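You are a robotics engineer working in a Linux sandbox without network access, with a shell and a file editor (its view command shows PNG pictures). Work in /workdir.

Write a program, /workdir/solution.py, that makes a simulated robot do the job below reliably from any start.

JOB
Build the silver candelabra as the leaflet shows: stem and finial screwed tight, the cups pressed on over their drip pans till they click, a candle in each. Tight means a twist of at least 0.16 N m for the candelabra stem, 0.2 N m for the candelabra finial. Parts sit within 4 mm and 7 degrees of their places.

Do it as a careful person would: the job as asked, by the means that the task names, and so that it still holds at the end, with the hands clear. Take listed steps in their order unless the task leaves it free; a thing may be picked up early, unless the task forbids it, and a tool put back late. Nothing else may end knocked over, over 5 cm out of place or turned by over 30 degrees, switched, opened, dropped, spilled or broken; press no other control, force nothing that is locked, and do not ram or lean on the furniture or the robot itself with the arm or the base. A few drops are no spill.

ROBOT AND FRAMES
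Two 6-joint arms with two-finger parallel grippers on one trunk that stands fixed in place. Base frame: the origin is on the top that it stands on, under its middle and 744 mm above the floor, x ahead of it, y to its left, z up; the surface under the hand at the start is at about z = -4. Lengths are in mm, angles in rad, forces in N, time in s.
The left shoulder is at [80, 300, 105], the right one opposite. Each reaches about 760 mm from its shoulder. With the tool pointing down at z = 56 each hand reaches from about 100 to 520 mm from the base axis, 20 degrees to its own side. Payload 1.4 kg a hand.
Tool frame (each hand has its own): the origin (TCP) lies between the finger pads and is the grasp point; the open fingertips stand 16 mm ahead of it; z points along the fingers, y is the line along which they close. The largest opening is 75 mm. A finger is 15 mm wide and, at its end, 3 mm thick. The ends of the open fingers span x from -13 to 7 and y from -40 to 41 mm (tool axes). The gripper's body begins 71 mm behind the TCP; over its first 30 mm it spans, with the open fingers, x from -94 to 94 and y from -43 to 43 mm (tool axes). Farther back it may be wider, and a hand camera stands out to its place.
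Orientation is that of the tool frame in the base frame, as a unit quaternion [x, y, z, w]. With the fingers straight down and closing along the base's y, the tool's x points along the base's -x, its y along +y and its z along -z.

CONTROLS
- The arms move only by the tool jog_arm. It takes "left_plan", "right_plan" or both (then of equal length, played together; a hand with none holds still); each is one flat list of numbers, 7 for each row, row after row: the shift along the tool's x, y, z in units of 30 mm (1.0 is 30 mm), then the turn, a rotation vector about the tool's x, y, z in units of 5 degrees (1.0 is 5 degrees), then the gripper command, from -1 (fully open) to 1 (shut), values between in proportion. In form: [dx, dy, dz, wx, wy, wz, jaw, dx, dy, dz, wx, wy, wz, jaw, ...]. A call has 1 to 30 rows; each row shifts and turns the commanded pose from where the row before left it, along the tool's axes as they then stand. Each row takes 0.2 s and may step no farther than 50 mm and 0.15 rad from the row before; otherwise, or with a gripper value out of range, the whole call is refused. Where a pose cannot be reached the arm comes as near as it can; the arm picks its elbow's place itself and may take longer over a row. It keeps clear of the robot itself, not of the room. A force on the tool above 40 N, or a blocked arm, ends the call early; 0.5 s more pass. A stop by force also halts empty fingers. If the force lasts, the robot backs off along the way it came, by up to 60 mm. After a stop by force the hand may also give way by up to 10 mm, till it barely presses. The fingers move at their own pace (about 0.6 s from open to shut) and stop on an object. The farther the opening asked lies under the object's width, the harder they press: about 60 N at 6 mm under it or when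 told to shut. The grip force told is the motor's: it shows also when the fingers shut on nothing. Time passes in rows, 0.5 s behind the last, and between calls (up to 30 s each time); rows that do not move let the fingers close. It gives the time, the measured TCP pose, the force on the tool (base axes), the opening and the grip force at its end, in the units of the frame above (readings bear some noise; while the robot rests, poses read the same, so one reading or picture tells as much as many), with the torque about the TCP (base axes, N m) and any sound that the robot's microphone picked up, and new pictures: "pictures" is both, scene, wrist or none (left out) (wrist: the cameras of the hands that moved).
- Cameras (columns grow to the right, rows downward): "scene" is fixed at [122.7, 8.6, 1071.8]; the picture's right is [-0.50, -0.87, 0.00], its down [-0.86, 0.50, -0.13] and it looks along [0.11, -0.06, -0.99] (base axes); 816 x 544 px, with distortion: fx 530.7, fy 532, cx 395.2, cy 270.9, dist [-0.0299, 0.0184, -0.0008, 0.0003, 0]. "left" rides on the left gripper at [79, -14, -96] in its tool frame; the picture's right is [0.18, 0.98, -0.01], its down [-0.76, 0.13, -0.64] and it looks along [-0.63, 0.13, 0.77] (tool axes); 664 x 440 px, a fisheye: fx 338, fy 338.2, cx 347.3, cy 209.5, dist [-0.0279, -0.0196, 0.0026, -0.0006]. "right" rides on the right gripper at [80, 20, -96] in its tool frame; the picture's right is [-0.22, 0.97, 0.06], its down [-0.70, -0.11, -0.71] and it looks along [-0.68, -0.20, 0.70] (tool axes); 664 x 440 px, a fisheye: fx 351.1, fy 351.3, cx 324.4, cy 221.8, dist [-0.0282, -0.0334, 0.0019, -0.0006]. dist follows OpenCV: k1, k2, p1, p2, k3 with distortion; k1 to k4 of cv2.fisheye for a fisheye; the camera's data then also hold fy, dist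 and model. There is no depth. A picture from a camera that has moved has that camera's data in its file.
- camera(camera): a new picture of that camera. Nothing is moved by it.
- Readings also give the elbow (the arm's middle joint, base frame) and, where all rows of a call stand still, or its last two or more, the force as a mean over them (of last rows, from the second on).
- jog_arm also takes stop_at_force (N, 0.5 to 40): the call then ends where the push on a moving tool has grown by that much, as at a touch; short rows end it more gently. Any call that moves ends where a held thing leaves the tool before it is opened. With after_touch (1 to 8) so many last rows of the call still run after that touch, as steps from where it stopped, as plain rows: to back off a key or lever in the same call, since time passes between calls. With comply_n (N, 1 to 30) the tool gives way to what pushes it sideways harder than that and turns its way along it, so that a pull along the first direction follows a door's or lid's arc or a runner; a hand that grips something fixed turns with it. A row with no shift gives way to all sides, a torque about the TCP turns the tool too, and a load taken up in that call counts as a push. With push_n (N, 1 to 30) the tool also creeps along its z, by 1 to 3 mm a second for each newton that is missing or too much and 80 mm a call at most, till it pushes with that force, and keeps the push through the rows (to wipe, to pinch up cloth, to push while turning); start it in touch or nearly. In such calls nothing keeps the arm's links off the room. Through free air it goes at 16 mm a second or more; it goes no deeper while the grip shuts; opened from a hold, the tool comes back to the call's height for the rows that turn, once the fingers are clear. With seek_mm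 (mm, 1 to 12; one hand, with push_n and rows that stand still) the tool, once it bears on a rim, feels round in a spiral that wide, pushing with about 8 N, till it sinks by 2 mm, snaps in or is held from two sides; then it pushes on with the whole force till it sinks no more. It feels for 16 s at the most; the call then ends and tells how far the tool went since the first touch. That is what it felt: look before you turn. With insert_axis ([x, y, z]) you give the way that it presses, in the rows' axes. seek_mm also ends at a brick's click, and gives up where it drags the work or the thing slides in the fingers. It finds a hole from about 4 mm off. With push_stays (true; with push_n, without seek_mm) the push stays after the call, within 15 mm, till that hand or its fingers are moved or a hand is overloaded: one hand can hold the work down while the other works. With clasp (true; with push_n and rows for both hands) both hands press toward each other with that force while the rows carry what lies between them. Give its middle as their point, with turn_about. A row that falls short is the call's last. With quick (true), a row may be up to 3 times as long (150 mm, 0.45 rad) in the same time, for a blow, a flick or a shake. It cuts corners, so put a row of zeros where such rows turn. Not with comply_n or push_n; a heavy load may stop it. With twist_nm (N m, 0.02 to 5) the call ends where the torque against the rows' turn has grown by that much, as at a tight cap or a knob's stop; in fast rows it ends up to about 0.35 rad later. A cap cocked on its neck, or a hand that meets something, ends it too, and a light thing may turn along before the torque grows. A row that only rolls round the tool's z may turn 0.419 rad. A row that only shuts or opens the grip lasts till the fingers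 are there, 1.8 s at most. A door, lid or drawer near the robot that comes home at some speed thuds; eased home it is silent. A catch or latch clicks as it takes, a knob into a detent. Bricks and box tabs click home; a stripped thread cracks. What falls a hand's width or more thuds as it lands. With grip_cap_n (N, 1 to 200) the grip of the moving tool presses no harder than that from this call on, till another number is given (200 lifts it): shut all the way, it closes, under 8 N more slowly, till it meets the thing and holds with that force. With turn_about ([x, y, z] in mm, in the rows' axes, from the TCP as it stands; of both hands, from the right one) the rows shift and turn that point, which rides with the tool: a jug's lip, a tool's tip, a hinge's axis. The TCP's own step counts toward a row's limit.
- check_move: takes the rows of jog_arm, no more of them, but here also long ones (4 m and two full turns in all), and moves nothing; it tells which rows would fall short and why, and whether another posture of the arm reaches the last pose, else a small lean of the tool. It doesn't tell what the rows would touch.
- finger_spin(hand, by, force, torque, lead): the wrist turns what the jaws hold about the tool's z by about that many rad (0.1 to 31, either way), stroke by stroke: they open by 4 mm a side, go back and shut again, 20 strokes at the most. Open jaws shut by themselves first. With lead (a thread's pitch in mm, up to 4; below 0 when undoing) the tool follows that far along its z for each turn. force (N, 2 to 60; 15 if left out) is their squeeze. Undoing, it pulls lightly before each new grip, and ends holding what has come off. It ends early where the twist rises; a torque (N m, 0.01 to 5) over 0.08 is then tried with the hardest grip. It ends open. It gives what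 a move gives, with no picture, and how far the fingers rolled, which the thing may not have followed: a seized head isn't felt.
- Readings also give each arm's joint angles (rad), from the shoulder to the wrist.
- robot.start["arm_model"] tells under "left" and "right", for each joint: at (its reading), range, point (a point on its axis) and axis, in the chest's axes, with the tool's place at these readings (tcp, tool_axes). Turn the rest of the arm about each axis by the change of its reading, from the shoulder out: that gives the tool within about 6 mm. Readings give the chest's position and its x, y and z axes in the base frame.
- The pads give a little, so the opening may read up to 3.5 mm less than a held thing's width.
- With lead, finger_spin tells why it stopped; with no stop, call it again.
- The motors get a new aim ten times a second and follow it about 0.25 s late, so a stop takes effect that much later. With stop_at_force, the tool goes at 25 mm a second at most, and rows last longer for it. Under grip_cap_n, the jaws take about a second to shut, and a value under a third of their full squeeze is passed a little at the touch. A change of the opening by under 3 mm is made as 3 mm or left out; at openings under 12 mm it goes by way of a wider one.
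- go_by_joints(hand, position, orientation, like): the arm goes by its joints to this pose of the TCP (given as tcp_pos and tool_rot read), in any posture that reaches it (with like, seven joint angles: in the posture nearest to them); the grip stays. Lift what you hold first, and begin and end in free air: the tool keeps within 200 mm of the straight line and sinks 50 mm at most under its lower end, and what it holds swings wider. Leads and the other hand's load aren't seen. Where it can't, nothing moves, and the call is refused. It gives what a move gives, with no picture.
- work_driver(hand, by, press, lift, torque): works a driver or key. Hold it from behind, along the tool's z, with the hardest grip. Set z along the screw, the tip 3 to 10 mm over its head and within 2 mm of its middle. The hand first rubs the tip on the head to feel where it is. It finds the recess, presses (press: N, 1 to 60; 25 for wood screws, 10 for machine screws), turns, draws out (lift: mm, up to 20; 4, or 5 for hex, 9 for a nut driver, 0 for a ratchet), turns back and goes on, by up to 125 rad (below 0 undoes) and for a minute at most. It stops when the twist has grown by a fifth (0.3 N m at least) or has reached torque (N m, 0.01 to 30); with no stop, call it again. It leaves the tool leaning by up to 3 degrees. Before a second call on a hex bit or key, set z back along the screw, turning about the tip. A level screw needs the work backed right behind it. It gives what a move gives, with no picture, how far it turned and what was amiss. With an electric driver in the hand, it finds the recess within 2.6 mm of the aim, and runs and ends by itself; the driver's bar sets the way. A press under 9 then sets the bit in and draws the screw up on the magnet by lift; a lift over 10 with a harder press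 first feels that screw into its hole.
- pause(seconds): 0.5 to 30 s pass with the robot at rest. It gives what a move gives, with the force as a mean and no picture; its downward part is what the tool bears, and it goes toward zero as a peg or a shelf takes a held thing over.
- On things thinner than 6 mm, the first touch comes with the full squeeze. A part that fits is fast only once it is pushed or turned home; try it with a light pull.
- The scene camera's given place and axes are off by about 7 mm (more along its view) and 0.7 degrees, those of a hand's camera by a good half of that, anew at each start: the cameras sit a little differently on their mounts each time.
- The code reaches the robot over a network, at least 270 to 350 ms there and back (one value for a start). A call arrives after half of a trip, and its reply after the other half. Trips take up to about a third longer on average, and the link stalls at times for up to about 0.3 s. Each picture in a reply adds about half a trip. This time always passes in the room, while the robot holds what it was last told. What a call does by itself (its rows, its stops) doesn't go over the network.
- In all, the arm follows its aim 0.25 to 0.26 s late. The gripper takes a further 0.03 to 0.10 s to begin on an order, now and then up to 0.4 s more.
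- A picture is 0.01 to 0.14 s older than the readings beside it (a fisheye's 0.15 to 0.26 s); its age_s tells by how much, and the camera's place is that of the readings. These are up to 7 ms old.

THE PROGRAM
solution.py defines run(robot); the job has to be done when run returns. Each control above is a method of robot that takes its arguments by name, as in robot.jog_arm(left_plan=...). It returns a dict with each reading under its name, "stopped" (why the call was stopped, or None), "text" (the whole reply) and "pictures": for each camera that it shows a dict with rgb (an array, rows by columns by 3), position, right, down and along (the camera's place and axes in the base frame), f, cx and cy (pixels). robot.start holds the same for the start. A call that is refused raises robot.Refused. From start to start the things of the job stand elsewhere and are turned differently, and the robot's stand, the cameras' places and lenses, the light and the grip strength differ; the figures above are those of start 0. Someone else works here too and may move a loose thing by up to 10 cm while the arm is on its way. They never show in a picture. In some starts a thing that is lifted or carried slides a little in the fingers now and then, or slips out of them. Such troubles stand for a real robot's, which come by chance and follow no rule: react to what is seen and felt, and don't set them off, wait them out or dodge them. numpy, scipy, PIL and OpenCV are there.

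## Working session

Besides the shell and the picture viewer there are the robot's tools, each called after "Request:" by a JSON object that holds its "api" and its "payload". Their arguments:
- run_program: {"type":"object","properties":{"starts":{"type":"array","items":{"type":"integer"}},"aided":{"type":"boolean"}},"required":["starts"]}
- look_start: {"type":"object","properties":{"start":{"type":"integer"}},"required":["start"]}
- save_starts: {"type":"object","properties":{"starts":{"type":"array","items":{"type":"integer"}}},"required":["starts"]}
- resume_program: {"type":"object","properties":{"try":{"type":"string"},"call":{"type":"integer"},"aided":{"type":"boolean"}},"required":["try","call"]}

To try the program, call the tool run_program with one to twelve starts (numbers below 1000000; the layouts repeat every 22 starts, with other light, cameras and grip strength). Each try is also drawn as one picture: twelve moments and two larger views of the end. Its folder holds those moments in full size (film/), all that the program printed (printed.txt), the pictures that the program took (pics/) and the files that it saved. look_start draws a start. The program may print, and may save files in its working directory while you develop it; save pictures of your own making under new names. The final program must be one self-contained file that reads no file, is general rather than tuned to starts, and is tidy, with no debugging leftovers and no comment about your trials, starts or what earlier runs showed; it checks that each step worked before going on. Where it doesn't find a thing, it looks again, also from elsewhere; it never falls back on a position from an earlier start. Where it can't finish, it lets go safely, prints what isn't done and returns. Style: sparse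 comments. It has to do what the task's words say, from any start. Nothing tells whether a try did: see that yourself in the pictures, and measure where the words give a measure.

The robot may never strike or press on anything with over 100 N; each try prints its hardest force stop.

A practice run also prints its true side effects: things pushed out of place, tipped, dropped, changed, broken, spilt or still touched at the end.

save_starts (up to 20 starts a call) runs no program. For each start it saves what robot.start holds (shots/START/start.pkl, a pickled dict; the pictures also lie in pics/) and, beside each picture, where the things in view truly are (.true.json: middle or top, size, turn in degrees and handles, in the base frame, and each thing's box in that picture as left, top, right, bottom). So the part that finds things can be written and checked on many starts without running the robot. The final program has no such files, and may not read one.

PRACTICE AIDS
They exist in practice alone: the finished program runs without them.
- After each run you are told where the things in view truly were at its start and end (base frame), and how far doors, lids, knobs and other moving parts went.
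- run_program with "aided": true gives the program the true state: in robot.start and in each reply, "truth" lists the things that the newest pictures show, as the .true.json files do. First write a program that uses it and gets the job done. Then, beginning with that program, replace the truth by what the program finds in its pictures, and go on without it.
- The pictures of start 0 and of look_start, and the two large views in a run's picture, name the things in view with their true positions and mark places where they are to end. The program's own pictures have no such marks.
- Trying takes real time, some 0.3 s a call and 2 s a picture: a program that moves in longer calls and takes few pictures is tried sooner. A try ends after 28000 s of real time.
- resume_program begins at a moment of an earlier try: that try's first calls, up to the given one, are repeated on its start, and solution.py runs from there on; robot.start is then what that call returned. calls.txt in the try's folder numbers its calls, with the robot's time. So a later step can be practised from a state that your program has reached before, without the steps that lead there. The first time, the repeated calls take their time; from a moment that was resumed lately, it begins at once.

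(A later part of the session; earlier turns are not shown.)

```bash
cd /workdir && cat src/90_planning.py
```

```text
# ---------------------------------------------------------------- planning

HOSTS = {"stem": "foot", "hub": "stem", "finial": "hub", "arm": "hub", "pan": "arm", "cup": "arm", "candle": "cup"}
STAGE = {kind: k for k, kind in enumerate(["foot", *HOSTS])}
STEADY = {"arm": [80, -80], "cup": [0, 77], "pan": [0], "candle": [0]}


def seats_for(kind, parts, hub_turn=0.0):
    """The seats for that kind, each with the part that sits in it."""
    turns = np.arange(4) * np.pi / 2 if kind == "arm" else [hub_turn * (kind == "hub")]
    seats = [Seat(kind, host, turn) for host in parts if host.placed and host.kind == HOSTS[kind] for turn in turns]
    return [(seat, next((p for p in parts if p.kind == kind and norm(seat.miss(p.pose) * [1, 1, 0.4]) < 14), None)) for seat in seats]


def steady(kind):
    """Some of the poses in which a part can be left lying or standing."""
    poses = resting(kind)[0]
    angles = np.round(np.arctan2(poses[:, 2, 1], poses[:, 2, 2]) / DEG)
    return np.vstack([poses[angles == a][::max(1, (angles == a).sum() // 12)] for a in STEADY.get(kind, RESTS[kind])])


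def effort(costs):
    """Awkward holds count more than in proportion."""
    return costs + 2 * np.maximum(costs - 4, 0)


@functools.cache
def passing(giver, kind, hold):
    """For each hold of the giving hand, the cost of passing the part to that hold of the other."""
    grasps = GRASPS[kind]
    return np.float32(passing_cost(giver, grasps.poses, grasps.poses[hold, 0], grasps.width[hold]).min(1))


class Stops:
    """Poses to set a part down in on its way. Their costs are rough till they come into question."""

    def __init__(self, room, part, poses, fees, wanted):
        self.room, self.part, self.poses, self.fees, self.wanted = room, part, poses, fees, wanted
        self.costs, self.exact = None, np.zeros(len(poses), bool)

    def cost(self, pose, roughly):
        return np.float32([hold_costs(self.room, arm, self.part, pose, 30 * UP, self.wanted, roughly=roughly).min(-1) for arm in self.room.arms])

    def best(self, source, goal):
        """The cost by way of the best stop, its pose, and the cost of each hold there."""
        if self.costs is None:
            self.costs = np.array([self.cost(pose, True) for pose in self.poses])
        while True:
            there, onward = ((effort(self.costs) + end[:, self.wanted]).min((1, 2)) for end in (source, goal))
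            total = there + np.minimum(onward, HOPELESS) + self.fees
            k = total.argmin()
            if self.exact[k]:
                costs = np.full(source.shape, np.inf)
                costs[:, self.wanted] = self.costs[k]
                return total[k], self.poses[k], costs
            self.costs[k], self.exact[k] = self.cost(self.poses[k], False), True


class Builder(Fitter):
    def __init__(self, robot):
        super().__init__(robot)
        self.grudges = {kind: np.zeros((2, len(g.cost))) for kind, g in GRASPS.items()}
        self.hub_turn, self.lane, self.sites = 0.0, [], []

    def looking_ahead(self, kind):
        """The room as it will be once all parts of that kind are on."""
        parts = self.built()
        for stage in list(HOSTS)[:STAGE[kind]]:
            parts += [seat.ghost() for seat, sitter in seats_for(stage, parts, self.hub_turn) if sitter is None]
        return self.room.imagining(parts + [p for p in self.room.parts if STAGE[p.kind] > STAGE[kind] and not p.placed])

    def pick_costs(self, part):
        grasps = GRASPS[part.kind]
        costs = np.array([hold_costs(self.room, arm, part, part.pose, lift_for(part) * UP) for arm in self.arms])
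        others = [p for p in self.room.parts if p is not part]
        for arm, cost in zip(self.arms, costs):
            eyes = apply(part.pose @ grasps.poses[cost < np.inf] @ BACK, arm.mount[:3, 3])
            hidden = np.clip((6 - self.room.sight(part.centre + 6 * UP, eyes, others)) / 4, 0, 3)
            cost[cost < np.inf] += hidden + 5 * np.maximum(0.45 - unit(eyes - part.centre)[:, 2], 0) * lies(part.pose)
        return costs + (np.where(grasps.proper, 0.3, 1) * grasps.cost + self.grudges[part.kind])[..., None]

    def seat_costs(self, seat, part, wanted=True):
        grasps = GRASPS[seat.kind]
        costs, wanted = np.full((2, len(grasps.cost)), np.inf), grasps.proper & wanted
        for arm, row in zip(self.arms, costs):
            cost = hold_costs(self.room, arm, part, seat.pose, seat.lift, wanted, margin=0.09)
            cost[cost < np.inf] += self.awkwardness(arm, seat, seat.pose @ grasps.poses[wanted][cost < np.inf])
            row[wanted] = (cost + cost ** 2 / 4).min(-1)
        return costs + 0.7 * grasps.cost

    def outlook(self, hub_turn):
        """How hard the seats will be to reach with the hub turned like that."""
        @functools.cache
        def arm_cost(k, *beside):
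            with self.room.imagining([p for p in self.room.parts if p not in arms] + [arms[j] for j in beside]):
                return min(self.seat_costs(arms[k].seat, arms[k], abs(GRASPS["arm"].poses[:, 0, 1, 1]) < 0.1).min(), HOPELESS)

        self.hub_turn = hub_turn
        with self.looking_ahead("arm"):
            arms = [p for p in self.built() if p.kind == "arm"]
            total = min(sum(arm_cost(k, *sorted(j for j in order[:n] if (j - k) % 2)) for n, k in enumerate(order))
                        for order in itertools.permutations(range(4)))
        for kind in ("hub", "pan", "cup", "candle"):
            with self.looking_ahead(kind):
                total += sum(min(self.seat_costs(p.seat, p).min(), HOPELESS) for p in self.built() if p.kind == kind)
        return total

    def space(self, parts):
        """For each map cell, how far it is to the table's rim, a fixed thing or one of those parts."""
        taken = footprint(parts + self.room.fixtures, 2) | ~grown(self.ground.top, -50)
        return ndimage.distance_transform_edt(~(taken | np.kron(self.room.heights > 0, np.ones((4, 4), bool)))) * STEP

    def free_spots(self, part):
        """Spots of the table that have room for the part, each with a fee."""
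        cells, space = table_grid(STEP, self.room.table), self.space([p for p in self.room.parts if p is not part])
        away = np.min([norm((cells - point)[..., :2]) for point in [self.built()[0].centre, *self.lane]], 0)
        reaches = [norm((cells - arm.base)[..., :2]) for arm in self.arms]
        fee = (np.maximum(part.shape.radius + 45 - np.minimum(space, away - 95), 0) / 25) ** 2 + (away / 450) ** 2
        fee += np.maximum(100 - cells[..., 0], 0) / 40 + np.maximum(170 - norm(cells), 0) / 25
        spots = []
        for reach in reaches * 3 + [np.maximum(*reaches)] * 3:
            cell = np.unravel_index(np.argmin(fee + ((reach - 340) / 130) ** 2), fee.shape)
            spots.append((DETOUR + fee[cell], cells[cell]))
            fee[norm(cells - cells[cell]) < 70] += 20
        return spots

    def stops(self, part, ends):
        poses, fees = zip(*[(shifted(rest, spot), fee) for fee, spot in self.free_spots(part) for rest in steady(part.kind)])
        return Stops(self.room, part, poses, np.array(fees), np.unique([np.argsort(end, axis=1)[:, :40] for end in ends]))

    def in_lane(self, lane):
        return [p for p in self.room.parts if not p.placed and norm((apply(p.pose, p.shape.sparse) - lane[:, None])[..., :2]).min() < 76]

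    def find_lane(self, worth):
        """A straight way over the table to where the seats cost less than that to reach."""
        home, space, options = self.built()[0].centre, self.space([]), [(worth, [])]
        for length, turn in itertools.product((70, 120, 180), range(-90, 91, 15)):
            shift = length * about(2, turn * DEG)[0]
            lane = np.linspace(home, home + shift, 9)[1:]
            if space[map_cell(lane)].min() > min(space[map_cell(home)], 78):
                self.shift_all(frame(p=shift))
                cost = min(map(self.outlook, np.arange(3) * np.pi / 6)) + 200 / (space[map_cell(lane[-1])] - 50)
                self.shift_all(frame(p=-shift))
                options.append((cost + DETOUR * len(self.in_lane(lane)) + self.room.rng.random(), lane))
        return min(options, key=first)[1]

    def weigh_site(self):
        """Chooses the hub's turn for where the foot stands, and a lane to move it along if that is a bad spot."""
        home, turns = self.built()[0].centre, np.arange(9) * np.pi / 18
        if not self.sites or norm(home - self.sites[-1]) > 20:
            costs = np.array([self.outlook(turn) for turn in turns])
            costs = costs ** 0.8 * (np.roll(costs, 1) * np.roll(costs, -1)) ** 0.1
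            self.lane = self.find_lane(costs.min() + 9) if costs.min() > 14.5 + 9 * len(self.sites) else []
            self.hub_turn = turns[costs.argmin()]
            self.sites.append(home)

    def shift_foot(self):
        """Clears the lane, or moves the foot along it."""
        for part in self.in_lane(self.lane):
            if part.moves < 3 and (picks := self.pick_costs(part)).min() < 12:
                return self.set_aside(part, picks)
        self.drag(self.lane[-1])
        self.inspect()

    def carry(self, part, picks, place, costs):
        """Takes the part to a seat or to a pose on the table."""
        if tray := self.rack_catching(part):
            return (arm := self.pry(part, tray)) and self.set_down(arm)
        grasps = GRASPS[part.kind]
        total = effort(picks) + np.minimum(costs, HOPELESS)[..., None]
        if total.min() == np.inf:
            raise Stuck(f"no hand can move the {part.kind}")
        side, *grasp = np.unravel_index(total.argmin(), total.shape)
        alike = np.exp(-4 * ((grasps.poses[:, 0] - grasps.poses[grasp[0], 0])[:, :3, :3] ** 2).sum((1, 2)))
        self.grudges[part.kind][side] += 0.3 + alike
        arm, expected = self.arms[side], costs[side, grasp[0]]
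        self.pick(arm, part, tuple(grasp))
        if isinstance(place, Seat):
            self.insert(self.better_hand(arm, place), place, expected)
        else:
            self.set_down(arm, place)
        self.grudges[part.kind][:] = 0

    def better_hand(self, arm, seat):
        """Passes the held part to the other hand if that makes it easier to seat. Returns the hand that has it."""
        cost = self.turn_for(arm, seat.pose, seat.lift, functools.partial(self.awkwardness, arm, seat))
        if cost > DETOUR:
            other, *meeting = self.meeting(arm, self.seat_costs(seat, arm.part)[self.arms.index(arm.other)])
            if other < min(cost + cost ** 2 / 4, 15 + 3 * arm.part.moves):
                self.hand_over(arm, *meeting)
                return arm.other
        return arm

    def or_passed(self, kind, goal):
        """The cost of each hold, if the part may also be passed to the other hand."""
        return np.minimum(goal, [np.min([passing(arm, kind, k) + costs[k] + 1.5 for k in np.argsort(costs)[:16]], 0)
                                 for arm, costs in zip(self.arms, goal[::-1])])

    def set_down(self, arm, *poses):
        """Puts the held part down in that pose, or else as best it can."""
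        def best(options):
            return min([(fee + drop / 3 + self.turn_for(arm, shifted(pose, drop * UP)), shifted(pose, drop * UP))
                        for fee, pose in options for drop in (0, 6, 14)], key=first, default=(np.inf, None))

        arm.correct(-arm.correction)
        part, (cost, pose) = arm.part, best([(0, pose) for pose in poses])
        if cost > 14:
            spots = [(fee + 2 * self.room.rng.random(), spot) for fee, spot in self.free_spots(part)]
            rests = [(fee, shifted(rest, spot)) for fee, spot in spots for rest in steady(part.kind)]
            rests.sort(key=lambda rest: rest[0] + self.turn_for(arm, shifted(rest[1], 6 * UP), roughly=True))
            hanging = [(fee + 8, shifted(lying(part.shape, about(2, heading(spot - arm.base)) @ FLIP @ arm.hold[:3, :3]), spot))
                       for fee, spot in spots]
            pose = best(rests[:15] + hanging)[1]
        self.turn_for(arm, pose)
        self.put_down(arm, pose)

    def set_aside(self, part, picks):
        """Takes the part to a free spot where it is easy to get at."""
        ends = [effort(picks).min(-1), np.where([GRASPS[part.kind].proper] * 2, GRASPS[part.kind].cost, np.inf)]
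        self.carry(part, picks, *self.stops(part, ends).best(*ends)[1:])

    def make_room(self, kind):
        """Moves a part away that would be hard to get at under the growing candelabra. Tells if it did."""
        for part in self.room.parts:
            if not part.placed and STAGE[part.kind] >= STAGE[kind] + (NEEDED[kind] == 1) and norm(part.centre - self.built()[0].centre) < 260:
                with self.looking_ahead(part.kind):
                    later = self.pick_costs(part).min()
                if later > 4 + 4 * part.moves ** 2 and (picks := self.pick_costs(part)).min() < min(later - 3, 8):
                    self.set_aside(part, picks)
                    return True
        return False

    def unblock(self, part, cost):
        """Moves a neighbour away that keeps the hand from the part. Tells if it did."""
        near = [p for p in self.room.parts if p is not part and not p.placed and norm(p.centre - part.centre) < 220]
        near, options = sorted(near, key=lambda p: norm(p.centre - part.centre) - p.top)[:5], []
        for group in [*itertools.combinations(near, 1), *itertools.combinations(near, 2)]:
            with self.room.imagining([p for p in self.room.parts if p not in group]):
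                options.append((self.pick_costs(part).min() + DETOUR * len(group), group))
        for total, group in sorted(options, key=first)[:4]:
            picks, other = min(((self.pick_costs(p), p) for p in group), key=lambda o: o[0].min())
            if total + picks.min() < min(cost, 60) - 4 * other.moves ** 2:
                self.set_aside(other, picks)
                return True
        return False

    def next_move(self, kind):
        """The first step of the easiest way to seat all parts of that kind: a part, its next place, the costs there."""
        seats, sitters = zip(*seats_for(kind, self.room.parts, self.hub_turn))
        sources = {p: effort(self.pick_costs(p)).min(-1) for p in self.room.parts if p.kind == kind and not p.placed}
        every, others = frozenset(range(len(seats))), [p for p in self.room.parts if p.kind != kind]

        @functools.cache
        def goal(k, filled):
            with self.room.imagining(others + [seats[j].ghost() for j in filled]):
                return self.or_passed(kind, self.seat_costs(seats[k], seats[k].ghost()))

        @functools.cache
        def way(part, k, filled):
            source, end = sources[part], goal(k, filled)
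            direct = ((source + end).min(), seats[k], end)
            if direct[0] <= DETOUR + source.min() + end.min():
                return direct
            cost, *stop = stops.best(source, end)
            return min(direct, (cost + 2 * part.moves ** 2, *stop), key=first)

        @functools.cache
        def plan(loose, filled):
            options = []
            for k in every - filled if loose else ():
                for part in {sitters[k]} & loose or loose:
                    cost, *place = way(part, k, filled)
                    rest = plan(loose - {part}, filled | {k})[0]
                    hard = np.clip(sources[part].min() - 3, 0, 99)
                    options.append((min(cost, 999) * (1 + len(loose) / 50) + hard * len(loose) + rest, part, *place))
            return min(options, key=first, default=(0,))

        taken = frozenset(k for k in every if sitters[k] and sitters[k].placed)
        ends = [*sources.values(), *(goal(k, filled - {k}) for k in every for filled in (taken, every))]
        stops = self.stops(next(iter(sources)), ends)
        return plan(frozenset(sources), taken)[1:]

    def install(self, kind):
        part, place, costs = self.next_move(kind)
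        picks = self.pick_costs(part)
        if not part.examined and (picks.min() > 2 or part.merit < 1.15):
            self.examine(part)
        elif picks.min() < 4 or not self.unblock(part, picks.min()):
            self.carry(part, picks, place, costs)

    def inspect(self):
        """Finds the candelabra again, and gives up the parts that are no longer on it."""
        built = self.built()
        views = self.peek(np.mean([p.centre for p in built], 0), 3, 260, 0.6)
        if self.refit(views, freedom([4, 4, 0.5], [0, 0, 6 * (len(built) > 2)])) < 0.15:
            foot, away = built[0], norm(table_grid(STEP, 0)[..., :2] - built[0].centre[:2])
            views += self.peek(foot.centre, 3, 300)
            for found in sum(Chart(self.ground, views).search({"foot": 1}, self.room.fixtures, np.float32(away > 190)), [])[:1]:
                self.shift_all(frame(p=(found.centre - foot.centre) * [1, 1, 0]))
            self.refit(views, freedom([2, 2, 0.5], [0, 0, 20 * (len(built) > 2)]))
        for part in built[1:]:
            if part in self.room.parts and not (self.shows(views, part) or self.shows(self.close_ups(part.seat), part)):
                self.room.parts = [p for p in self.room.parts if p not in [part, *self.resting_on(part)]]
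        for kind in HOSTS:
            for seat, sitter in seats_for(kind, self.room.parts, self.hub_turn):
                if sitter is None and self.missing()[kind] and self.look_into(seat, views).merit > 0.85:
                    part = self.look_into(seat, self.close_ups(seat))
                    self.room.parts += [part] * int(part.merit > 1.1)
                    if part.merit > 1.1 and seat.holds(part.pose):
                        seat.take(part)

    def shows(self, views, part):
        return fit(views, *part.body, freedom(1.5, 1.5), self.neighbours(part))[1] > 0.6 * PLAIN[part.kind]

    def close_ups(self, seat):
        views = self.peek(seat.mouth, 3, 180, 0.6)
        return self.anchor(views, seat) or views

    def look_into(self, seat, views):
        """The likeliest way for a lost part to have stayed in or on its seat."""
        chart, rng, options = Chart(self.ground, []), self.room.rng, []
        chart.views = views
        for spread in np.linspace(0, 1, 18):
            turn = rotation(spread * rng.normal(0, [0.25, 0.25, 0.4]))
            shift = spread * np.r_[rng.normal(0, 9, 2) * (seat.kind == "cup"), rng.uniform(0, seat.depth)]
            options.append(Part(seat.kind, seat.pose @ shifted(turned(np.eye(4), turn, seat.tip), shift)))
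            options[-1].merit = chart.merit(options[-1], self.built()) - spread / 10
        return max(options, key=lambda part: part.merit)

    def next_kind(self):
        return next((kind for kind in HOSTS if sum(p.kind == kind for p in self.built()) < self.wanted[kind]), None)

    def do_without(self, kind):
        """Gives up the parts of that kind that are not on yet, and all that would rest on them."""
        for later in list(STAGE)[STAGE[kind]:]:
            self.wanted[later] = sum(p.kind == kind for p in self.built())

    def slack(self, next_kind):
        """A part that sits but is not fast. If the top has turned back, the finial tightens both threads again."""
        for part in self.built():
            if part.kind in ("stem", "finial", "cup") and not part.fast and part.tries < 5:
                return part
            if part.kind == "finial" and next_kind in ("arm", "pan") and self.turned_back > 12 * DEG:
                return part

    def recover(self, trouble):
        if isinstance(trouble, Lost) and not trouble.part.placed and trouble.part in self.room.parts:
            self.room.parts.remove(trouble.part)
            self.doubt += 0.12 * (norm(table_grid(STEP, self.room.table + 15) - trouble.where) < 30)
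        for arm in self.arms:
            if not arm.aim_known:
                arm.settle()
            if arm.part is None and self.room.clearance(arm, arm.joints()[None], arm.opening)[0] < 2:
                with contextlib.suppress(Blocked):
                    self.let_go(arm)
        for arm in self.arms:
            if arm.part is not None:
                self.park(arm.other)
                with contextlib.suppress(Blocked):
                    arm.follow(arm.line(shifted(arm.pose(), 25 * UP), 6))
                self.set_down(arm)
        if not isinstance(trouble, Lost) or trouble.part.placed or trouble.where[2] > self.room.table + 70:
            self.inspect()
        if any(self.missing().values()):
            self.find_again(trouble.where if isinstance(trouble, Lost) else self.built()[0].centre)

    def build(self):
        self.explore()
        if self.missing()["foot"]:
            raise Stuck("the foot is not to be found")
        trouble, failures, sought = None, 0, []
        for _ in range(150):
            try:
                if trouble:
                    self.recover(trouble)
                trouble, kind = None, self.next_kind()
                slack = self.slack(kind)
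                if kind in ("stem", "hub"):
                    self.weigh_site()
                if slack:
                    (self.press_again if slack.kind == "cup" else self.screw)(slack)
                elif kind == "hub" and len(self.lane):
                    self.shift_foot()
                elif kind is None:
                    self.inspect()
                    if self.next_kind() is None:
                        return
                elif all(p.placed for p in self.room.parts if p.kind == kind):
                    sought.append(kind)
                    if sought.count(kind) > 3:
                        self.do_without(kind)
                    raise Failed(f"the next {kind} is not to be found")
                elif not self.make_room(kind):
                    self.install(kind)
            except (Failed, ValueError, self.arms[0].robot.Refused) as error:
                print(error)
                trouble, failures = error, failures + 1
            if failures > 30:
                break
        raise Stuck("too much has gone wrong")

    def withdraw(self):
        for arm in self.arms:
                if arm.part is not None:
                    self.set_down(arm)
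        for arm in self.arms * 2:
                self.park(arm)


def run(robot):
    builder = Builder(robot)
    try:
        builder.build()
    except Exception as error:
        print(f"Stopped, as {error}.")
    builder.withdraw()
    done = [p.kind for p in builder.built() if p.fast or p.kind not in ("stem", "finial", "cup")]
    left = [f"{count - done.count(kind)} {kind}" for kind, count in NEEDED.items() if done.count(kind) < count]
    print(f"Not done: {', '.join(left)}." if left else "The candelabra is built.")
```

Request:
{"api": "run_program", "payload": {"starts": [296,297,298,299,300,301,302,303,304,305,306,307], "aided": true}}

```text
start 296: the program ran to its end; ended at 3385 s after 1397 calls; force stops 0; side effects: none; picture: runs/044_start296/film.png
truly, at the start (base frame, mm): candelabra foot middle [224.0, -158.0, 14.0], turned 129.0 degrees; candelabra hub middle [287.0, 38.0, 10.0], turned 97.0 degrees; candelabra arm middle [350.0, 165.0, 9.0], turned -92.0 degrees; drip pan middle [184.0, -325.0, 12.0], turned -76.0 degrees; red candle middle [200.0, -477.0, 46.0], turned 159.0 degrees; candelabra arm middle [114.0, -42.0, -1.0], turned 57.0 degrees; drip pan middle [264.0, -317.0, 12.0], turned 115.0 degrees; red candle middle [279.0, -468.0, 46.0], turned -35.0 degrees; candelabra arm middle [141.0, 139.0, 3.0], turned -135.0 degrees; drip pan middle [343.0, -309.0, 12.0], turned 64.0 degrees; red candle middle [359.0, -460.0, 46.0], turned 53.0 degrees; candelabra arm middle [478.0, 192.0, 6.0], turned 44.0 degrees; drip pan middle [423.0, -300.0, 12.0], turned 71.0 degrees; red candle middle [439.0, -451.0, 46.0], turned -69.0 degrees; candelabra stem middle [386.0, 48.0, 13.0], turned -121.0 degrees; candelabra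 finial middle [411.0, -43.0, 4.0], turned -15.0 degrees
truly, at the end (base frame, mm): candelabra foot middle [257.0, -65.0, 14.0], turned 46.0 degrees; candelabra hub middle [257.0, -65.0, 121.0], turned -23.0 degrees; candelabra arm middle [234.0, -121.0, 140.0], turned -113.0 degrees; drip pan middle [346.0, -103.0, 158.0], turned 124.0 degrees; red candle middle [349.0, -103.0, 220.0], turned 164.0 degrees; candelabra arm middle [313.0, -88.0, 140.0], turned -23.0 degrees; drip pan middle [295.0, 25.0, 158.0], turned 113.0 degrees; red candle middle [165.0, -26.0, 220.0], turned 30.0 degrees; candelabra arm middle [281.0, -8.0, 140.0], turned 67.0 degrees; drip pan middle [168.0, -27.0, 158.0], turned 37.0 degrees; red candle middle [295.0, 27.0, 220.0], turned 102.0 degrees; candelabra arm middle [201.0, -41.0, 140.0], turned 157.0 degrees; drip pan middle [220.0, -154.0, 158.0], turned 33.0 degrees; red candle middle [219.0, -157.0, 220.0], turned -49.0 degrees; candelabra stem middle [257.0, -65.0, 84.0], turned -161.0 degrees; candelabra finial middle [257.0, -65.0, 166.0], turned 160.0 degrees
Not done: 1 cup.

start 297: the program ran to its end; ended at 2874 s after 1190 calls; force stops 0; side effects: none; picture: runs/044_start297/film.png
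truly, at the start (base frame, mm): candelabra foot middle [370.0, -104.0, 19.0], turned 98.0 degrees; candelabra hub middle [253.0, -135.0, 7.0], turned 56.0 degrees; candelabra arm middle [174.0, 59.0, 7.0], turned -106.0 degrees; drip pan middle [191.0, -273.0, 17.0], turned -106.0 degrees; candelabra arm middle [554.0, 165.0, 8.0], turned -34.0 degrees; drip pan middle [270.0, -285.0, 17.0], turned -64.0 degrees; red candle middle [247.0, -435.0, 51.0], turned -75.0 degrees; candelabra arm middle [204.0, 197.0, 8.0], turned 148.0 degrees; drip pan middle [350.0, -297.0, 17.0], turned -154.0 degrees; red candle middle [333.0, -421.0, 51.0], turned 96.0 degrees; candelabra arm middle [420.0, 70.0, 12.0], turned 36.0 degrees; drip pan middle [429.0, -310.0, 17.0], turned -99.0 degrees; red candle middle [405.0, -460.0, 51.0], turned -173.0 degrees; candelabra stem middle [501.0, 16.0, 14.0], turned -136.0 degrees; candelabra finial middle [293.0, 352.0, 17.0], turned 97.0 degrees; candle cup middle [91.0, -140.0, 9.0], turned 90.0 degrees
truly, at the end (base frame, mm): candelabra foot middle [367.0, -107.0, 19.0], turned 90.0 degrees; candelabra hub middle [367.0, -107.0, 126.0], turned 4.0 degrees; candelabra arm middle [306.0, -112.0, 145.0], turned -176.0 degrees; drip pan middle [270.0, -114.0, 163.0], turned -13.0 degrees; red candle middle [267.0, -114.0, 225.0], turned 68.0 degrees; candelabra arm middle [371.0, -168.0, 145.0], turned -86.0 degrees; drip pan middle [360.0, -11.0, 163.0], turned 30.0 degrees; red candle middle [373.0, -207.0, 225.0], turned -86.0 degrees; candelabra arm middle [362.0, -46.0, 145.0], turned 94.0 degrees; drip pan middle [464.0, -100.0, 163.0], turned 163.0 degrees; red candle middle [466.0, -101.0, 225.0], turned 136.0 degrees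; candelabra arm middle [428.0, -103.0, 145.0], turned 4.0 degrees; drip pan middle [374.0, -204.0, 163.0], turned -5.0 degrees; red candle middle [359.0, -8.0, 225.0], turned -134.0 degrees; candelabra stem middle [367.0, -107.0, 89.0], turned 178.0 degrees; candelabra finial middle [367.0, -107.0, 171.0], turned 88.0 degrees
The candelabra is built.

start 298: the program ran to its end; ended at 2868 s after 1220 calls; force stops 0; side effects: none; picture: runs/044_start298/film.png
truly, at the start (base frame, mm): candelabra foot middle [358.0, -257.0, 15.0], turned 29.0 degrees; candelabra hub middle [380.0, -75.0, 10.0], turned -75.0 degrees; candelabra arm middle [203.0, 191.0, 3.0], turned 179.0 degrees; drip pan middle [296.0, -445.0, 13.0], turned 82.0 degrees; red candle middle [313.0, -597.0, 46.0], turned 33.0 degrees; candelabra arm middle [249.0, -93.0, 5.0], turned -163.0 degrees; drip pan middle [376.0, -437.0, 13.0], turned 150.0 degrees; red candle middle [392.0, -588.0, 46.0], turned 76.0 degrees; candelabra arm middle [293.0, -42.0, 10.0], turned 159.0 degrees; drip pan middle [455.0, -428.0, 13.0], turned 74.0 degrees; red candle middle [472.0, -579.0, 46.0], turned 111.0 degrees; candelabra arm middle [321.0, 50.0, 9.0], turned 114.0 degrees; drip pan middle [535.0, -419.0, 13.0], turned 149.0 degrees; red candle middle [551.0, -570.0, 46.0], turned 80.0 degrees; candelabra stem middle [383.0, 30.0, 15.0], turned 115.0 degrees; candelabra finial middle [110.0, 41.0, 5.0], turned -154.0 degrees
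truly, at the end (base frame, mm): candelabra foot middle [355.0, -256.0, 15.0], turned 27.0 degrees; candelabra hub middle [354.0, -257.0, 121.0], turned 151.0 degrees; candelabra arm middle [407.0, -287.0, 141.0], turned -29.0 degrees; drip pan middle [438.0, -305.0, 159.0], turned 50.0 degrees; red candle middle [403.0, -169.0, 221.0], turned 48.0 degrees; candelabra arm middle [301.0, -227.0, 141.0], turned 151.0 degrees; drip pan middle [307.0, -341.0, 159.0], turned 154.0 degrees; red candle middle [267.0, -209.0, 221.0], turned 92.0 degrees; candelabra arm middle [324.0, -310.0, 141.0], turned -119.0 degrees; drip pan middle [269.0, -210.0, 159.0], turned 55.0 degrees; red candle middle [305.0, -343.0, 221.0], turned 100.0 degrees; candelabra arm middle [384.0, -203.0, 141.0], turned 61.0 degrees; drip pan middle [402.0, -172.0, 159.0], turned 164.0 degrees; red candle middle [441.0, -305.0, 221.0], turned 57.0 degrees; candelabra stem middle [355.0, -256.0, 85.0], turned -173.0 degrees; candelabra finial middle [355.0, -256.0, 166.0], turned 26.0 degrees
The candelabra is built.

start 299: the program ran to its end; ended at 2875 s after 1185 calls; force stops 0; side effects: none; picture: runs/044_start299/film.png
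truly, at the start (base frame, mm): candelabra foot middle [391.0, -292.0, 14.0], turned 92.0 degrees; candelabra hub middle [233.0, -159.0, 2.0], turned -17.0 degrees; candelabra arm middle [176.0, -91.0, -1.0], turned 143.0 degrees; drip pan middle [260.0, -431.0, 12.0], turned 95.0 degrees; red candle middle [236.0, -579.0, 46.0], turned -158.0 degrees; candelabra arm middle [560.0, 109.0, -1.0], turned 130.0 degrees; drip pan middle [340.0, -428.0, 12.0], turned -88.0 degrees; red candle middle [345.0, -580.0, 46.0], turned -134.0 degrees; candelabra arm middle [417.0, -103.0, -1.0], turned 167.0 degrees; drip pan middle [420.0, -426.0, 12.0], turned -108.0 degrees; red candle middle [425.0, -578.0, 46.0], turned -26.0 degrees; candelabra arm middle [334.0, 57.0, 11.0], turned -123.0 degrees; drip pan middle [500.0, -423.0, 12.0], turned 71.0 degrees; red candle middle [505.0, -575.0, 46.0], turned 130.0 degrees; candelabra stem middle [509.0, -182.0, 5.0], turned -146.0 degrees; candelabra finial middle [167.0, -258.0, 4.0], turned -100.0 degrees
truly, at the end (base frame, mm): candelabra foot middle [385.0, -291.0, 14.0], turned 85.0 degrees; candelabra hub middle [384.0, -291.0, 121.0], turned 62.0 degrees; candelabra arm middle [413.0, -237.0, 140.0], turned 62.0 degrees; drip pan middle [431.0, -206.0, 158.0], turned 39.0 degrees; red candle middle [336.0, -378.0, 220.0], turned -171.0 degrees; candelabra arm middle [355.0, -344.0, 140.0], turned -118.0 degrees; drip pan middle [469.0, -337.0, 158.0], turned 158.0 degrees; red candle middle [297.0, -243.0, 220.0], turned -140.0 degrees; candelabra arm middle [438.0, -320.0, 140.0], turned -28.0 degrees; drip pan middle [339.0, -376.0, 158.0], turned -155.0 degrees; red candle middle [472.0, -339.0, 220.0],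 turned -70.0 degrees; candelabra arm middle [331.0, -262.0, 140.0], turned 151.0 degrees; drip pan middle [299.0, -245.0, 158.0], turned 72.0 degrees; red candle middle [431.0, -203.0, 220.0], turned 114.0 degrees; candelabra stem middle [385.0, -291.0, 84.0], turned 122.0 degrees; candelabra finial middle [385.0, -291.0, 166.0], turned 163.0 degrees
The candelabra is built.

start 300: the program ran to its end; ended at 2731 s after 1165 calls; force stops 0; side effects: none; picture: runs/044_start300/film.png
truly, at the start (base frame, mm): candelabra foot middle [368.0, 77.0, 19.0], turned -101.0 degrees; candelabra hub middle [589.0, 394.0, 6.0], turned 46.0 degrees; candelabra arm middle [277.0, 271.0, 9.0], turned 91.0 degrees; drip pan middle [217.0, -57.0, 17.0], turned 28.0 degrees; red candle middle [186.0, -206.0, 50.0], turned -71.0 degrees; candelabra arm middle [163.0, 291.0, 4.0], turned -69.0 degrees; drip pan middle [295.0, -73.0, 17.0], turned 135.0 degrees; red candle middle [264.0, -222.0, 50.0], turned 106.0 degrees; candelabra arm middle [183.0, 516.0, 4.0], turned -145.0 degrees; drip pan middle [373.0, -89.0, 17.0], turned -112.0 degrees; red candle middle [355.0, -211.0, 50.0], turned -47.0 degrees; candelabra arm middle [400.0, 355.0, 12.0], turned -145.0 degrees; drip pan middle [452.0, -105.0, 17.0], turned -122.0 degrees; red candle middle [421.0, -254.0, 50.0], turned -14.0 degrees; candelabra stem middle [342.0, 221.0, 11.0], turned 149.0 degrees; candelabra finial middle [291.0, 194.0, 9.0], turned -38.0 degrees
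truly, at the end (base frame, mm): candelabra foot middle [366.0, 78.0, 19.0], turned -106.0 degrees; candelabra hub middle [365.0, 78.0, 125.0], turned 79.0 degrees; candelabra arm middle [377.0, 138.0, 145.0], turned 79.0 degrees; drip pan middle [385.0, 173.0, 163.0], turned 27.0 degrees; red candle middle [463.0, 58.0, 225.0], turned 66.0 degrees; candelabra arm middle [353.0, 19.0, 145.0], turned -101.0 degrees; drip pan middle [460.0, 60.0, 163.0], turned 121.0 degrees; red candle middle [267.0, 98.0, 225.0], turned 154.0 degrees; candelabra arm middle [305.0, 90.0, 145.0], turned 169.0 degrees; drip pan middle [270.0, 97.0, 163.0], turned -168.0 degrees; red candle middle [384.0, 176.0, 225.0], turned -11.0 degrees; candelabra arm middle [425.0, 66.0, 145.0], turned -11.0 degrees; drip pan middle [347.0, -16.0, 163.0], turned -99.0 degrees; red candle middle [345.0, -19.0, 225.0], turned -23.0 degrees; candelabra stem middle [366.0, 78.0, 89.0], turned 69.0 degrees; candelabra finial middle [366.0, 78.0, 170.0], turned 141.0 degrees
The candelabra is built.

start 301: the program ran to its end; ended at 4215 s after 1620 calls; force stops 0; side effects: none; picture: runs/044_start301/film.png
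truly, at the start (base frame, mm): candelabra foot middle [368.0, -191.0, 16.0], turned 140.0 degrees; candelabra hub middle [402.0, -33.0, 7.0], turned 164.0 degrees; candelabra arm middle [235.0, 160.0, 12.0], turned -179.0 degrees; drip pan middle [252.0, -373.0, 14.0], turned -154.0 degrees; red candle middle [261.0, -524.0, 47.0], turned 39.0 degrees; candelabra arm middle [212.0, 21.0, 8.0], turned 107.0 degrees; drip pan middle [331.0, -368.0, 14.0], turned -71.0 degrees; red candle middle [341.0, -520.0, 47.0], turned -55.0 degrees; candelabra arm middle [439.0, 167.0, 11.0], turned -166.0 degrees; drip pan middle [411.0, -363.0, 14.0], turned 77.0 degrees; red candle middle [421.0, -515.0, 47.0], turned 122.0 degrees; candelabra arm middle [435.0, 207.0, 32.0], turned 6.0 degrees; drip pan middle [491.0, -358.0, 14.0], turned -155.0 degrees; red candle middle [496.0, -482.0, 47.0], turned 102.0 degrees; candelabra stem middle [88.0, 89.0, 7.0], turned -174.0 degrees; candelabra finial middle [561.0, 121.0, 6.0], turned 57.0 degrees
truly, at the end (base frame, mm): candelabra foot middle [410.0, -227.0, 16.0], turned 156.0 degrees; candelabra hub middle [410.0, -227.0, 122.0], turned 105.0 degrees; candelabra arm middle [426.0, -286.0, 142.0], turned -75.0 degrees; drip pan middle [384.0, -134.0, 160.0], turned -49.0 degrees; red candle middle [383.0, -131.0, 222.0], turned 75.0 degrees; candelabra arm middle [469.0, -211.0, 142.0], turned 16.0 degrees; drip pan middle [436.0, -320.0, 160.0], turned -67.0 degrees; red candle middle [314.0, -254.0, 222.0], turned -38.0 degrees; candelabra arm middle [393.0, -168.0, 142.0], turned 105.0 degrees; drip pan middle [503.0, -201.0, 160.0], turned 36.0 degrees; red candle middle [506.0, -200.0, 222.0], turned 165.0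 degrees; candelabra arm middle [351.0, -244.0, 142.0], turned -165.0 degrees; drip pan middle [317.0, -254.0, 160.0], turned -142.0 degrees; red candle middle [436.0, -323.0, 222.0], turned 89.0 degrees; candelabra stem middle [410.0, -227.0, 86.0], turned 177.0 degrees; candelabra finial middle [410.0, -227.0, 167.0], turned 176.0 degrees
The candelabra is built.

start 302: the program ran to its end; ended at 2839 s after 1196 calls; force stops 0; side effects: none; picture: runs/044_start302/film.png
truly, at the start (base frame, mm): candelabra foot middle [359.0, -339.0, 15.0], turned -63.0 degrees; candelabra hub middle [315.0, -124.0, 10.0], turned 63.0 degrees; candelabra arm middle [150.0, -180.0, 0.0], turned -94.0 degrees; drip pan middle [152.0, -456.0, 13.0], turned 73.0 degrees; red candle middle [138.0, -607.0, 46.0], turned 46.0 degrees; candelabra arm middle [113.0, -45.0, 0.0], turned -37.0 degrees; drip pan middle [231.0, -463.0, 13.0], turned -128.0 degrees; red candle middle [218.0, -614.0, 46.0], turned -167.0 degrees; candelabra arm middle [488.0, -126.0, 8.0], turned 156.0 degrees; drip pan middle [311.0, -470.0, 13.0], turned 106.0 degrees; red candle middle [298.0, -621.0, 46.0], turned -4.0 degrees; candelabra arm middle [432.0, -246.0, 0.0], turned -28.0 degrees; drip pan middle [391.0, -477.0, 13.0], turned -5.0 degrees; red candle middle [371.0, -600.0, 46.0], turned -116.0 degrees; candelabra stem middle [238.0, -235.0, 6.0], turned -167.0 degrees; candelabra finial middle [324.0, -31.0, 13.0], turned -95.0 degrees
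truly, at the end (base frame, mm): candelabra foot middle [352.0, -340.0, 15.0], turned -69.0 degrees; candelabra hub middle [352.0, -340.0, 121.0], turned 47.0 degrees; candelabra arm middle [311.0, -385.0, 141.0], turned -133.0 degrees; drip pan middle [286.0, -411.0, 159.0], turned 169.0 degrees; red candle middle [419.0, -266.0, 221.0], turned 33.0 degrees; candelabra arm middle [306.0, -299.0, 141.0], turned 138.0 degrees; drip pan middle [423.0, -405.0, 159.0], turned -172.0 degrees; red candle middle [284.0, -413.0, 221.0], turned 160.0 degrees; candelabra arm middle [397.0, -381.0, 141.0], turned -43.0 degrees; drip pan middle [279.0, -276.0, 159.0], turned 132.0 degrees; red candle middle [425.0, -407.0, 221.0], turned -26.0 degrees; candelabra arm middle [393.0, -295.0, 141.0], turned 47.0 degrees; drip pan middle [417.0, -269.0, 159.0], turned -67.0 degrees; red candle middle [276.0, -275.0, 221.0], turned -131.0 degrees; candelabra stem middle [352.0, -340.0, 85.0], turned 100.0 degrees; candelabra finial middle [352.0, -340.0, 166.0], turned 162.0 degrees
The candelabra is built.

start 303: the program ran to its end; ended at 2739 s after 1133 calls; force stops 0; side effects: none; picture: runs/044_start303/film.png
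truly, at the start (base frame, mm): candelabra foot middle [323.0, -294.0, 20.0], turned -149.0 degrees; candelabra hub middle [487.0, -45.0, 15.0], turned 77.0 degrees; candelabra arm middle [332.0, 22.0, 13.0], turned -172.0 degrees; drip pan middle [274.0, -451.0, 18.0], turned 94.0 degrees; red candle middle [317.0, -597.0, 51.0], turned -117.0 degrees; candelabra arm middle [347.0, -120.0, 5.0], turned -121.0 degrees; drip pan middle [351.0, -429.0, 18.0], turned -86.0 degrees; red candle middle [394.0, -574.0, 51.0], turned 28.0 degrees; candelabra arm middle [180.0, 70.0, 10.0], turned 17.0 degrees; drip pan middle [428.0, -406.0, 18.0], turned -74.0 degrees; red candle middle [471.0, -552.0, 51.0], turned 19.0 degrees; candelabra arm middle [461.0, -133.0, 5.0], turned -179.0 degrees; drip pan middle [504.0, -383.0, 18.0], turned -147.0 degrees; red candle middle [547.0, -529.0, 51.0], turned 173.0 degrees; candelabra stem middle [452.0, 24.0, 18.0], turned 146.0 degrees; candelabra finial middle [181.0, -58.0, 11.0], turned 138.0 degrees
truly, at the end (base frame, mm): candelabra foot middle [347.0, -240.0, 20.0], turned -161.0 degrees; candelabra hub middle [347.0, -240.0, 126.0], turned 61.0 degrees; candelabra arm middle [376.0, -186.0, 146.0], turned 61.0 degrees; drip pan middle [299.0, -325.0, 164.0], turned 142.0 degrees; red candle middle [259.0, -193.0, 226.0], turned -103.0 degrees; candelabra arm middle [317.0, -293.0, 146.0], turned -119.0 degrees; drip pan middle [393.0, -155.0, 164.0], turned -26.0 degrees; red candle middle [297.0, -326.0, 226.0], turned -1.0 degrees; candelabra arm middle [400.0, -269.0, 146.0], turned -29.0 degrees; drip pan middle [432.0, -286.0, 164.0], turned -61.0 degrees; red candle middle [434.0, -288.0, 226.0], turned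 4.0 degrees; candelabra arm middle [293.0, -211.0, 146.0], turned 151.0 degrees; drip pan middle [261.0, -193.0, 164.0], turned -99.0 degrees; red candle middle [394.0, -152.0, 226.0], turned -173.0 degrees; candelabra stem middle [347.0, -240.0, 90.0], turned -131.0 degrees; candelabra finial middle [347.0, -240.0, 171.0], turned -80.0 degrees
The candelabra is built.

start 304: the program ran to its end; ended at 2587 s after 1092 calls; force stops 0; side effects: none; picture: runs/044_start304/film.png
truly, at the start (base frame, mm): candelabra foot middle [271.0, -206.0, 22.0], turned -157.0 degrees; candelabra hub middle [432.0, -155.0, 9.0], turned -103.0 degrees; candelabra arm middle [169.0, -32.0, 11.0], turned -132.0 degrees; drip pan middle [259.0, -470.0, 20.0], turned 148.0 degrees; red candle middle [292.0, -619.0, 53.0], turned -52.0 degrees; candelabra arm middle [327.0, 50.0, 19.0], turned -75.0 degrees; drip pan middle [337.0, -453.0, 20.0], turned 52.0 degrees; red candle middle [370.0, -601.0, 53.0], turned 57.0 degrees; candelabra arm middle [458.0, 104.0, 35.0], turned -87.0 degrees; drip pan middle [416.0, -436.0, 20.0], turned -22.0 degrees; red candle middle [448.0, -584.0, 53.0], turned 166.0 degrees; candelabra arm middle [411.0, -52.0, 15.0], turned 154.0 degrees; drip pan middle [494.0, -418.0, 20.0], turned -125.0 degrees; red candle middle [526.0, -567.0, 53.0], turned 130.0 degrees; candelabra stem middle [295.0, -70.0, 20.0], turned 97.0 degrees; candelabra finial middle [528.0, 93.0, 12.0], turned 65.0 degrees
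truly, at the end (base frame, mm): candelabra foot middle [325.0, -220.0, 22.0], turned -168.0 degrees; candelabra hub middle [325.0, -220.0, 128.0], turned -127.0 degrees; candelabra arm middle [373.0, -257.0, 148.0], turned -37.0 degrees; drip pan middle [265.0, -297.0, 166.0], turned -142.0 degrees; red candle middle [292.0, -619.0, 53.0], turned -52.0 degrees; candelabra arm middle [277.0, -183.0, 148.0], turned 142.0 degrees; drip pan middle [383.0, -143.0, 166.0], turned 103.0 degrees; red candle middle [370.0, -601.0, 53.0], turned 57.0 degrees; candelabra arm middle [288.0, -268.0, 148.0], turned -127.0 degrees; drip pan middle [402.0, -279.0, 166.0], turned -27.0 degrees; red candle middle [448.0, -584.0, 53.0], turned 166.0 degrees; candelabra arm middle [362.0, -172.0, 148.0], turned 53.0 degrees; drip pan middle [248.0, -161.0, 166.0], turned -138.0 degrees; red candle middle [526.0, -567.0, 53.0], turned 130.0 degrees; candelabra stem middle [325.0, -220.0, 92.0], turned 148.0 degrees; candelabra finial middle [325.0, -220.0, 173.0], turned -170.0 degrees

start 305: the program ran to its end; ended at 3300 s after 1396 calls; force stops 1, the hardest at 40 N; side effects: none; picture: runs/044_start305/film.png
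truly, at the start (base frame, mm): candelabra foot middle [345.0, -202.0, 16.0], turned 124.0 degrees; candelabra hub middle [281.0, 221.0, 11.0], turned 166.0 degrees; candelabra arm middle [122.0, 20.0, 1.0], turned -16.0 degrees; drip pan middle [155.0, -426.0, 14.0], turned -164.0 degrees; red candle middle [142.0, -578.0, 47.0], turned 27.0 degrees; candelabra arm middle [243.0, 43.0, 9.0], turned 177.0 degrees; drip pan middle [235.0, -433.0, 14.0], turned -118.0 degrees; red candle middle [222.0, -584.0, 47.0], turned 77.0 degrees; candelabra arm middle [465.0, -17.0, 11.0], turned -87.0 degrees; drip pan middle [315.0, -440.0, 14.0], turned -153.0 degrees; red candle middle [302.0, -591.0, 47.0], turned 20.0 degrees; candelabra arm middle [216.0, -86.0, 4.0], turned -105.0 degrees; drip pan middle [394.0, -447.0, 14.0], turned 88.0 degrees; red candle middle [381.0, -598.0, 47.0], turned 114.0 degrees; candelabra stem middle [526.0, 81.0, 14.0], turned 20.0 degrees; candelabra finial middle [490.0, 150.0, 5.0], turned 79.0 degrees
truly, at the end (base frame, mm): candelabra foot middle [354.0, -203.0, 16.0], turned 132.0 degrees; candelabra hub middle [354.0, -203.0, 122.0], turned 107.0 degrees; candelabra arm middle [371.0, -261.0, 142.0], turned -73.0 degrees; drip pan middle [325.0, -110.0, 160.0], turned -12.0 degrees; red candle middle [325.0, -107.0, 222.0], turned 61.0 degrees; candelabra arm middle [412.0, -185.0, 142.0], turned 17.0 degrees; drip pan middle [446.0, -175.0, 160.0], turned -21.0 degrees; red candle middle [449.0, -174.0, 222.0], turned 173.0 degrees; candelabra arm middle [336.0, -144.0, 142.0], turned 107.0 degrees; drip pan middle [261.0, -231.0, 160.0], turned -36.0 degrees; red candle middle [258.0, -232.0, 222.0], turned 40.0 degrees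; candelabra arm middle [295.0, -220.0, 142.0], turned -163.0 degrees; drip pan middle [381.0, -296.0, 160.0], turned 19.0 degrees; red candle middle [382.0, -298.0, 222.0], turned 84.0 degrees; candelabra stem middle [354.0, -203.0, 86.0], turned 162.0 degrees; candelabra finial middle [354.0, -203.0, 167.0], turned 144.0 degrees
The candelabra is built.

start 306: the program ran to its end; ended at 2220 s after 879 calls; force stops 1, the hardest at 40 N; side effects: none; picture: runs/044_start306/film.png
truly, at the start (base frame, mm): candelabra foot middle [259.0, -392.0, 15.0], turned -93.0 degrees; candelabra hub middle [163.0, -239.0, 2.0], turned 27.0 degrees; candelabra arm middle [554.0, -644.0, 11.0], turned -166.0 degrees; drip pan middle [497.0, -143.0, 13.0], turned 104.0 degrees; red candle middle [461.0, 5.0, 46.0], turned 109.0 degrees; candelabra arm middle [548.0, -276.0, 0.0], turned 102.0 degrees; drip pan middle [419.0, -162.0, 13.0], turned 75.0 degrees; red candle middle [383.0, -14.0, 46.0], turned 59.0 degrees; candelabra arm middle [569.0, -35.0, 0.0], turned 90.0 degrees; drip pan middle [342.0, -181.0, 13.0], turned -36.0 degrees; red candle middle [306.0, -33.0, 46.0], turned 63.0 degrees; candelabra arm middle [675.0, -641.0, 7.0], turned -15.0 degrees; drip pan middle [264.0, -200.0, 13.0], turned -78.0 degrees; red candle middle [228.0, -52.0, 46.0], turned 64.0 degrees; candelabra stem middle [490.0, -343.0, 5.0], turned 161.0 degrees; candelabra finial middle [332.0, -507.0, 5.0], turned -153.0 degrees
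truly, at the end (base frame, mm): candelabra foot middle [369.0, -359.0, 15.0], turned -114.0 degrees; candelabra hub middle [368.0, -359.0, 121.0], turned -23.0 degrees; candelabra arm middle [392.0, -303.0, 141.0], turned 67.0 degrees; drip pan middle [497.0, -143.0, 13.0], turned 104.0 degrees; red candle middle [461.0, 5.0, 46.0], turned 109.0 degrees; candelabra arm middle [344.0, -415.0, 141.0], turned -113.0 degrees; drip pan middle [419.0, -162.0, 13.0], turned 75.0 degrees; red candle middle [383.0, -14.0, 46.0], turned 59.0 degrees; candelabra arm middle [424.0, -383.0, 141.0], turned -23.0 degrees; drip pan middle [342.0, -181.0, 13.0], turned -36.0 degrees; red candle middle [306.0, -33.0, 46.0], turned 63.0 degrees; candelabra arm middle [689.0, -671.0, 4.0], turned -37.0 degrees; drip pan middle [264.0, -200.0, 13.0], turned -78.0 degrees; red candle middle [228.0, -52.0, 46.0], turned 64.0 degrees; candelabra stem middle [369.0, -359.0, 85.0], turned 81.0 degrees; candelabra finial middle [369.0, -359.0, 166.0], turned 168.0 degrees

start 307: the program ran to its end; ended at 2615 s after 1151 calls; force stops 0; side effects: none; picture: runs/044_start307/film.png
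truly, at the start (base frame, mm): candelabra foot middle [380.0, -223.0, 21.0], turned -176.0 degrees; candelabra hub middle [299.0, -28.0, 17.0], turned 71.0 degrees; candelabra arm middle [70.0, -116.0, 7.0], turned 79.0 degrees; drip pan middle [223.0, -481.0, 19.0], turned -56.0 degrees; red candle middle [256.0, -629.0, 53.0], turned 88.0 degrees; candelabra arm middle [479.0, 70.0, 9.0], turned 73.0 degrees; drip pan middle [301.0, -463.0, 19.0], turned 130.0 degrees; red candle middle [334.0, -612.0, 53.0], turned -28.0 degrees; candelabra arm middle [160.0, -32.0, 15.0], turned -37.0 degrees; drip pan middle [379.0, -446.0, 19.0], turned 12.0 degrees; red candle middle [412.0, -594.0, 53.0], turned -117.0 degrees; candelabra arm middle [314.0, 36.0, 18.0], turned -150.0 degrees; drip pan middle [457.0, -428.0, 19.0], turned -22.0 degrees; red candle middle [490.0, -577.0, 53.0], turned -89.0 degrees; candelabra stem middle [493.0, 7.0, 14.0], turned -62.0 degrees; candelabra finial middle [276.0, -372.0, 11.0], turned -176.0 degrees
truly, at the end (base frame, mm): candelabra foot middle [377.0, -222.0, 21.0], turned -178.0 degrees; candelabra hub middle [377.0, -223.0, 128.0], turned -29.0 degrees; candelabra arm middle [407.0, -169.0, 147.0], turned 61.0 degrees; drip pan middle [293.0, -175.0, 166.0], turned 38.0 degrees; red candle middle [464.0, -271.0, 228.0], turned 161.0 degrees; candelabra arm middle [348.0, -276.0, 147.0], turned -119.0 degrees; drip pan middle [331.0, -307.0, 165.0], turned 144.0 degrees; red candle middle [291.0, -173.0, 228.0], turned -16.0 degrees; candelabra arm middle [431.0, -252.0, 147.0], turned -29.0 degrees; drip pan middle [462.0, -269.0, 165.0], turned 42.0 degrees; red candle middle [329.0, -310.0, 228.0], turned -129.0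 degrees; candelabra arm middle [324.0, -193.0, 148.0], turned 151.0 degrees; drip pan middle [424.0, -138.0, 165.0], turned 37.0 degrees; red candle middle [425.0, -136.0, 228.0], turned -59.0 degrees; candelabra stem middle [377.0, -222.0, 91.0], turned -168.0 degrees; candelabra finial middle [377.0, -222.0, 173.0], turned 106.0 degrees
The candelabra is built.
```

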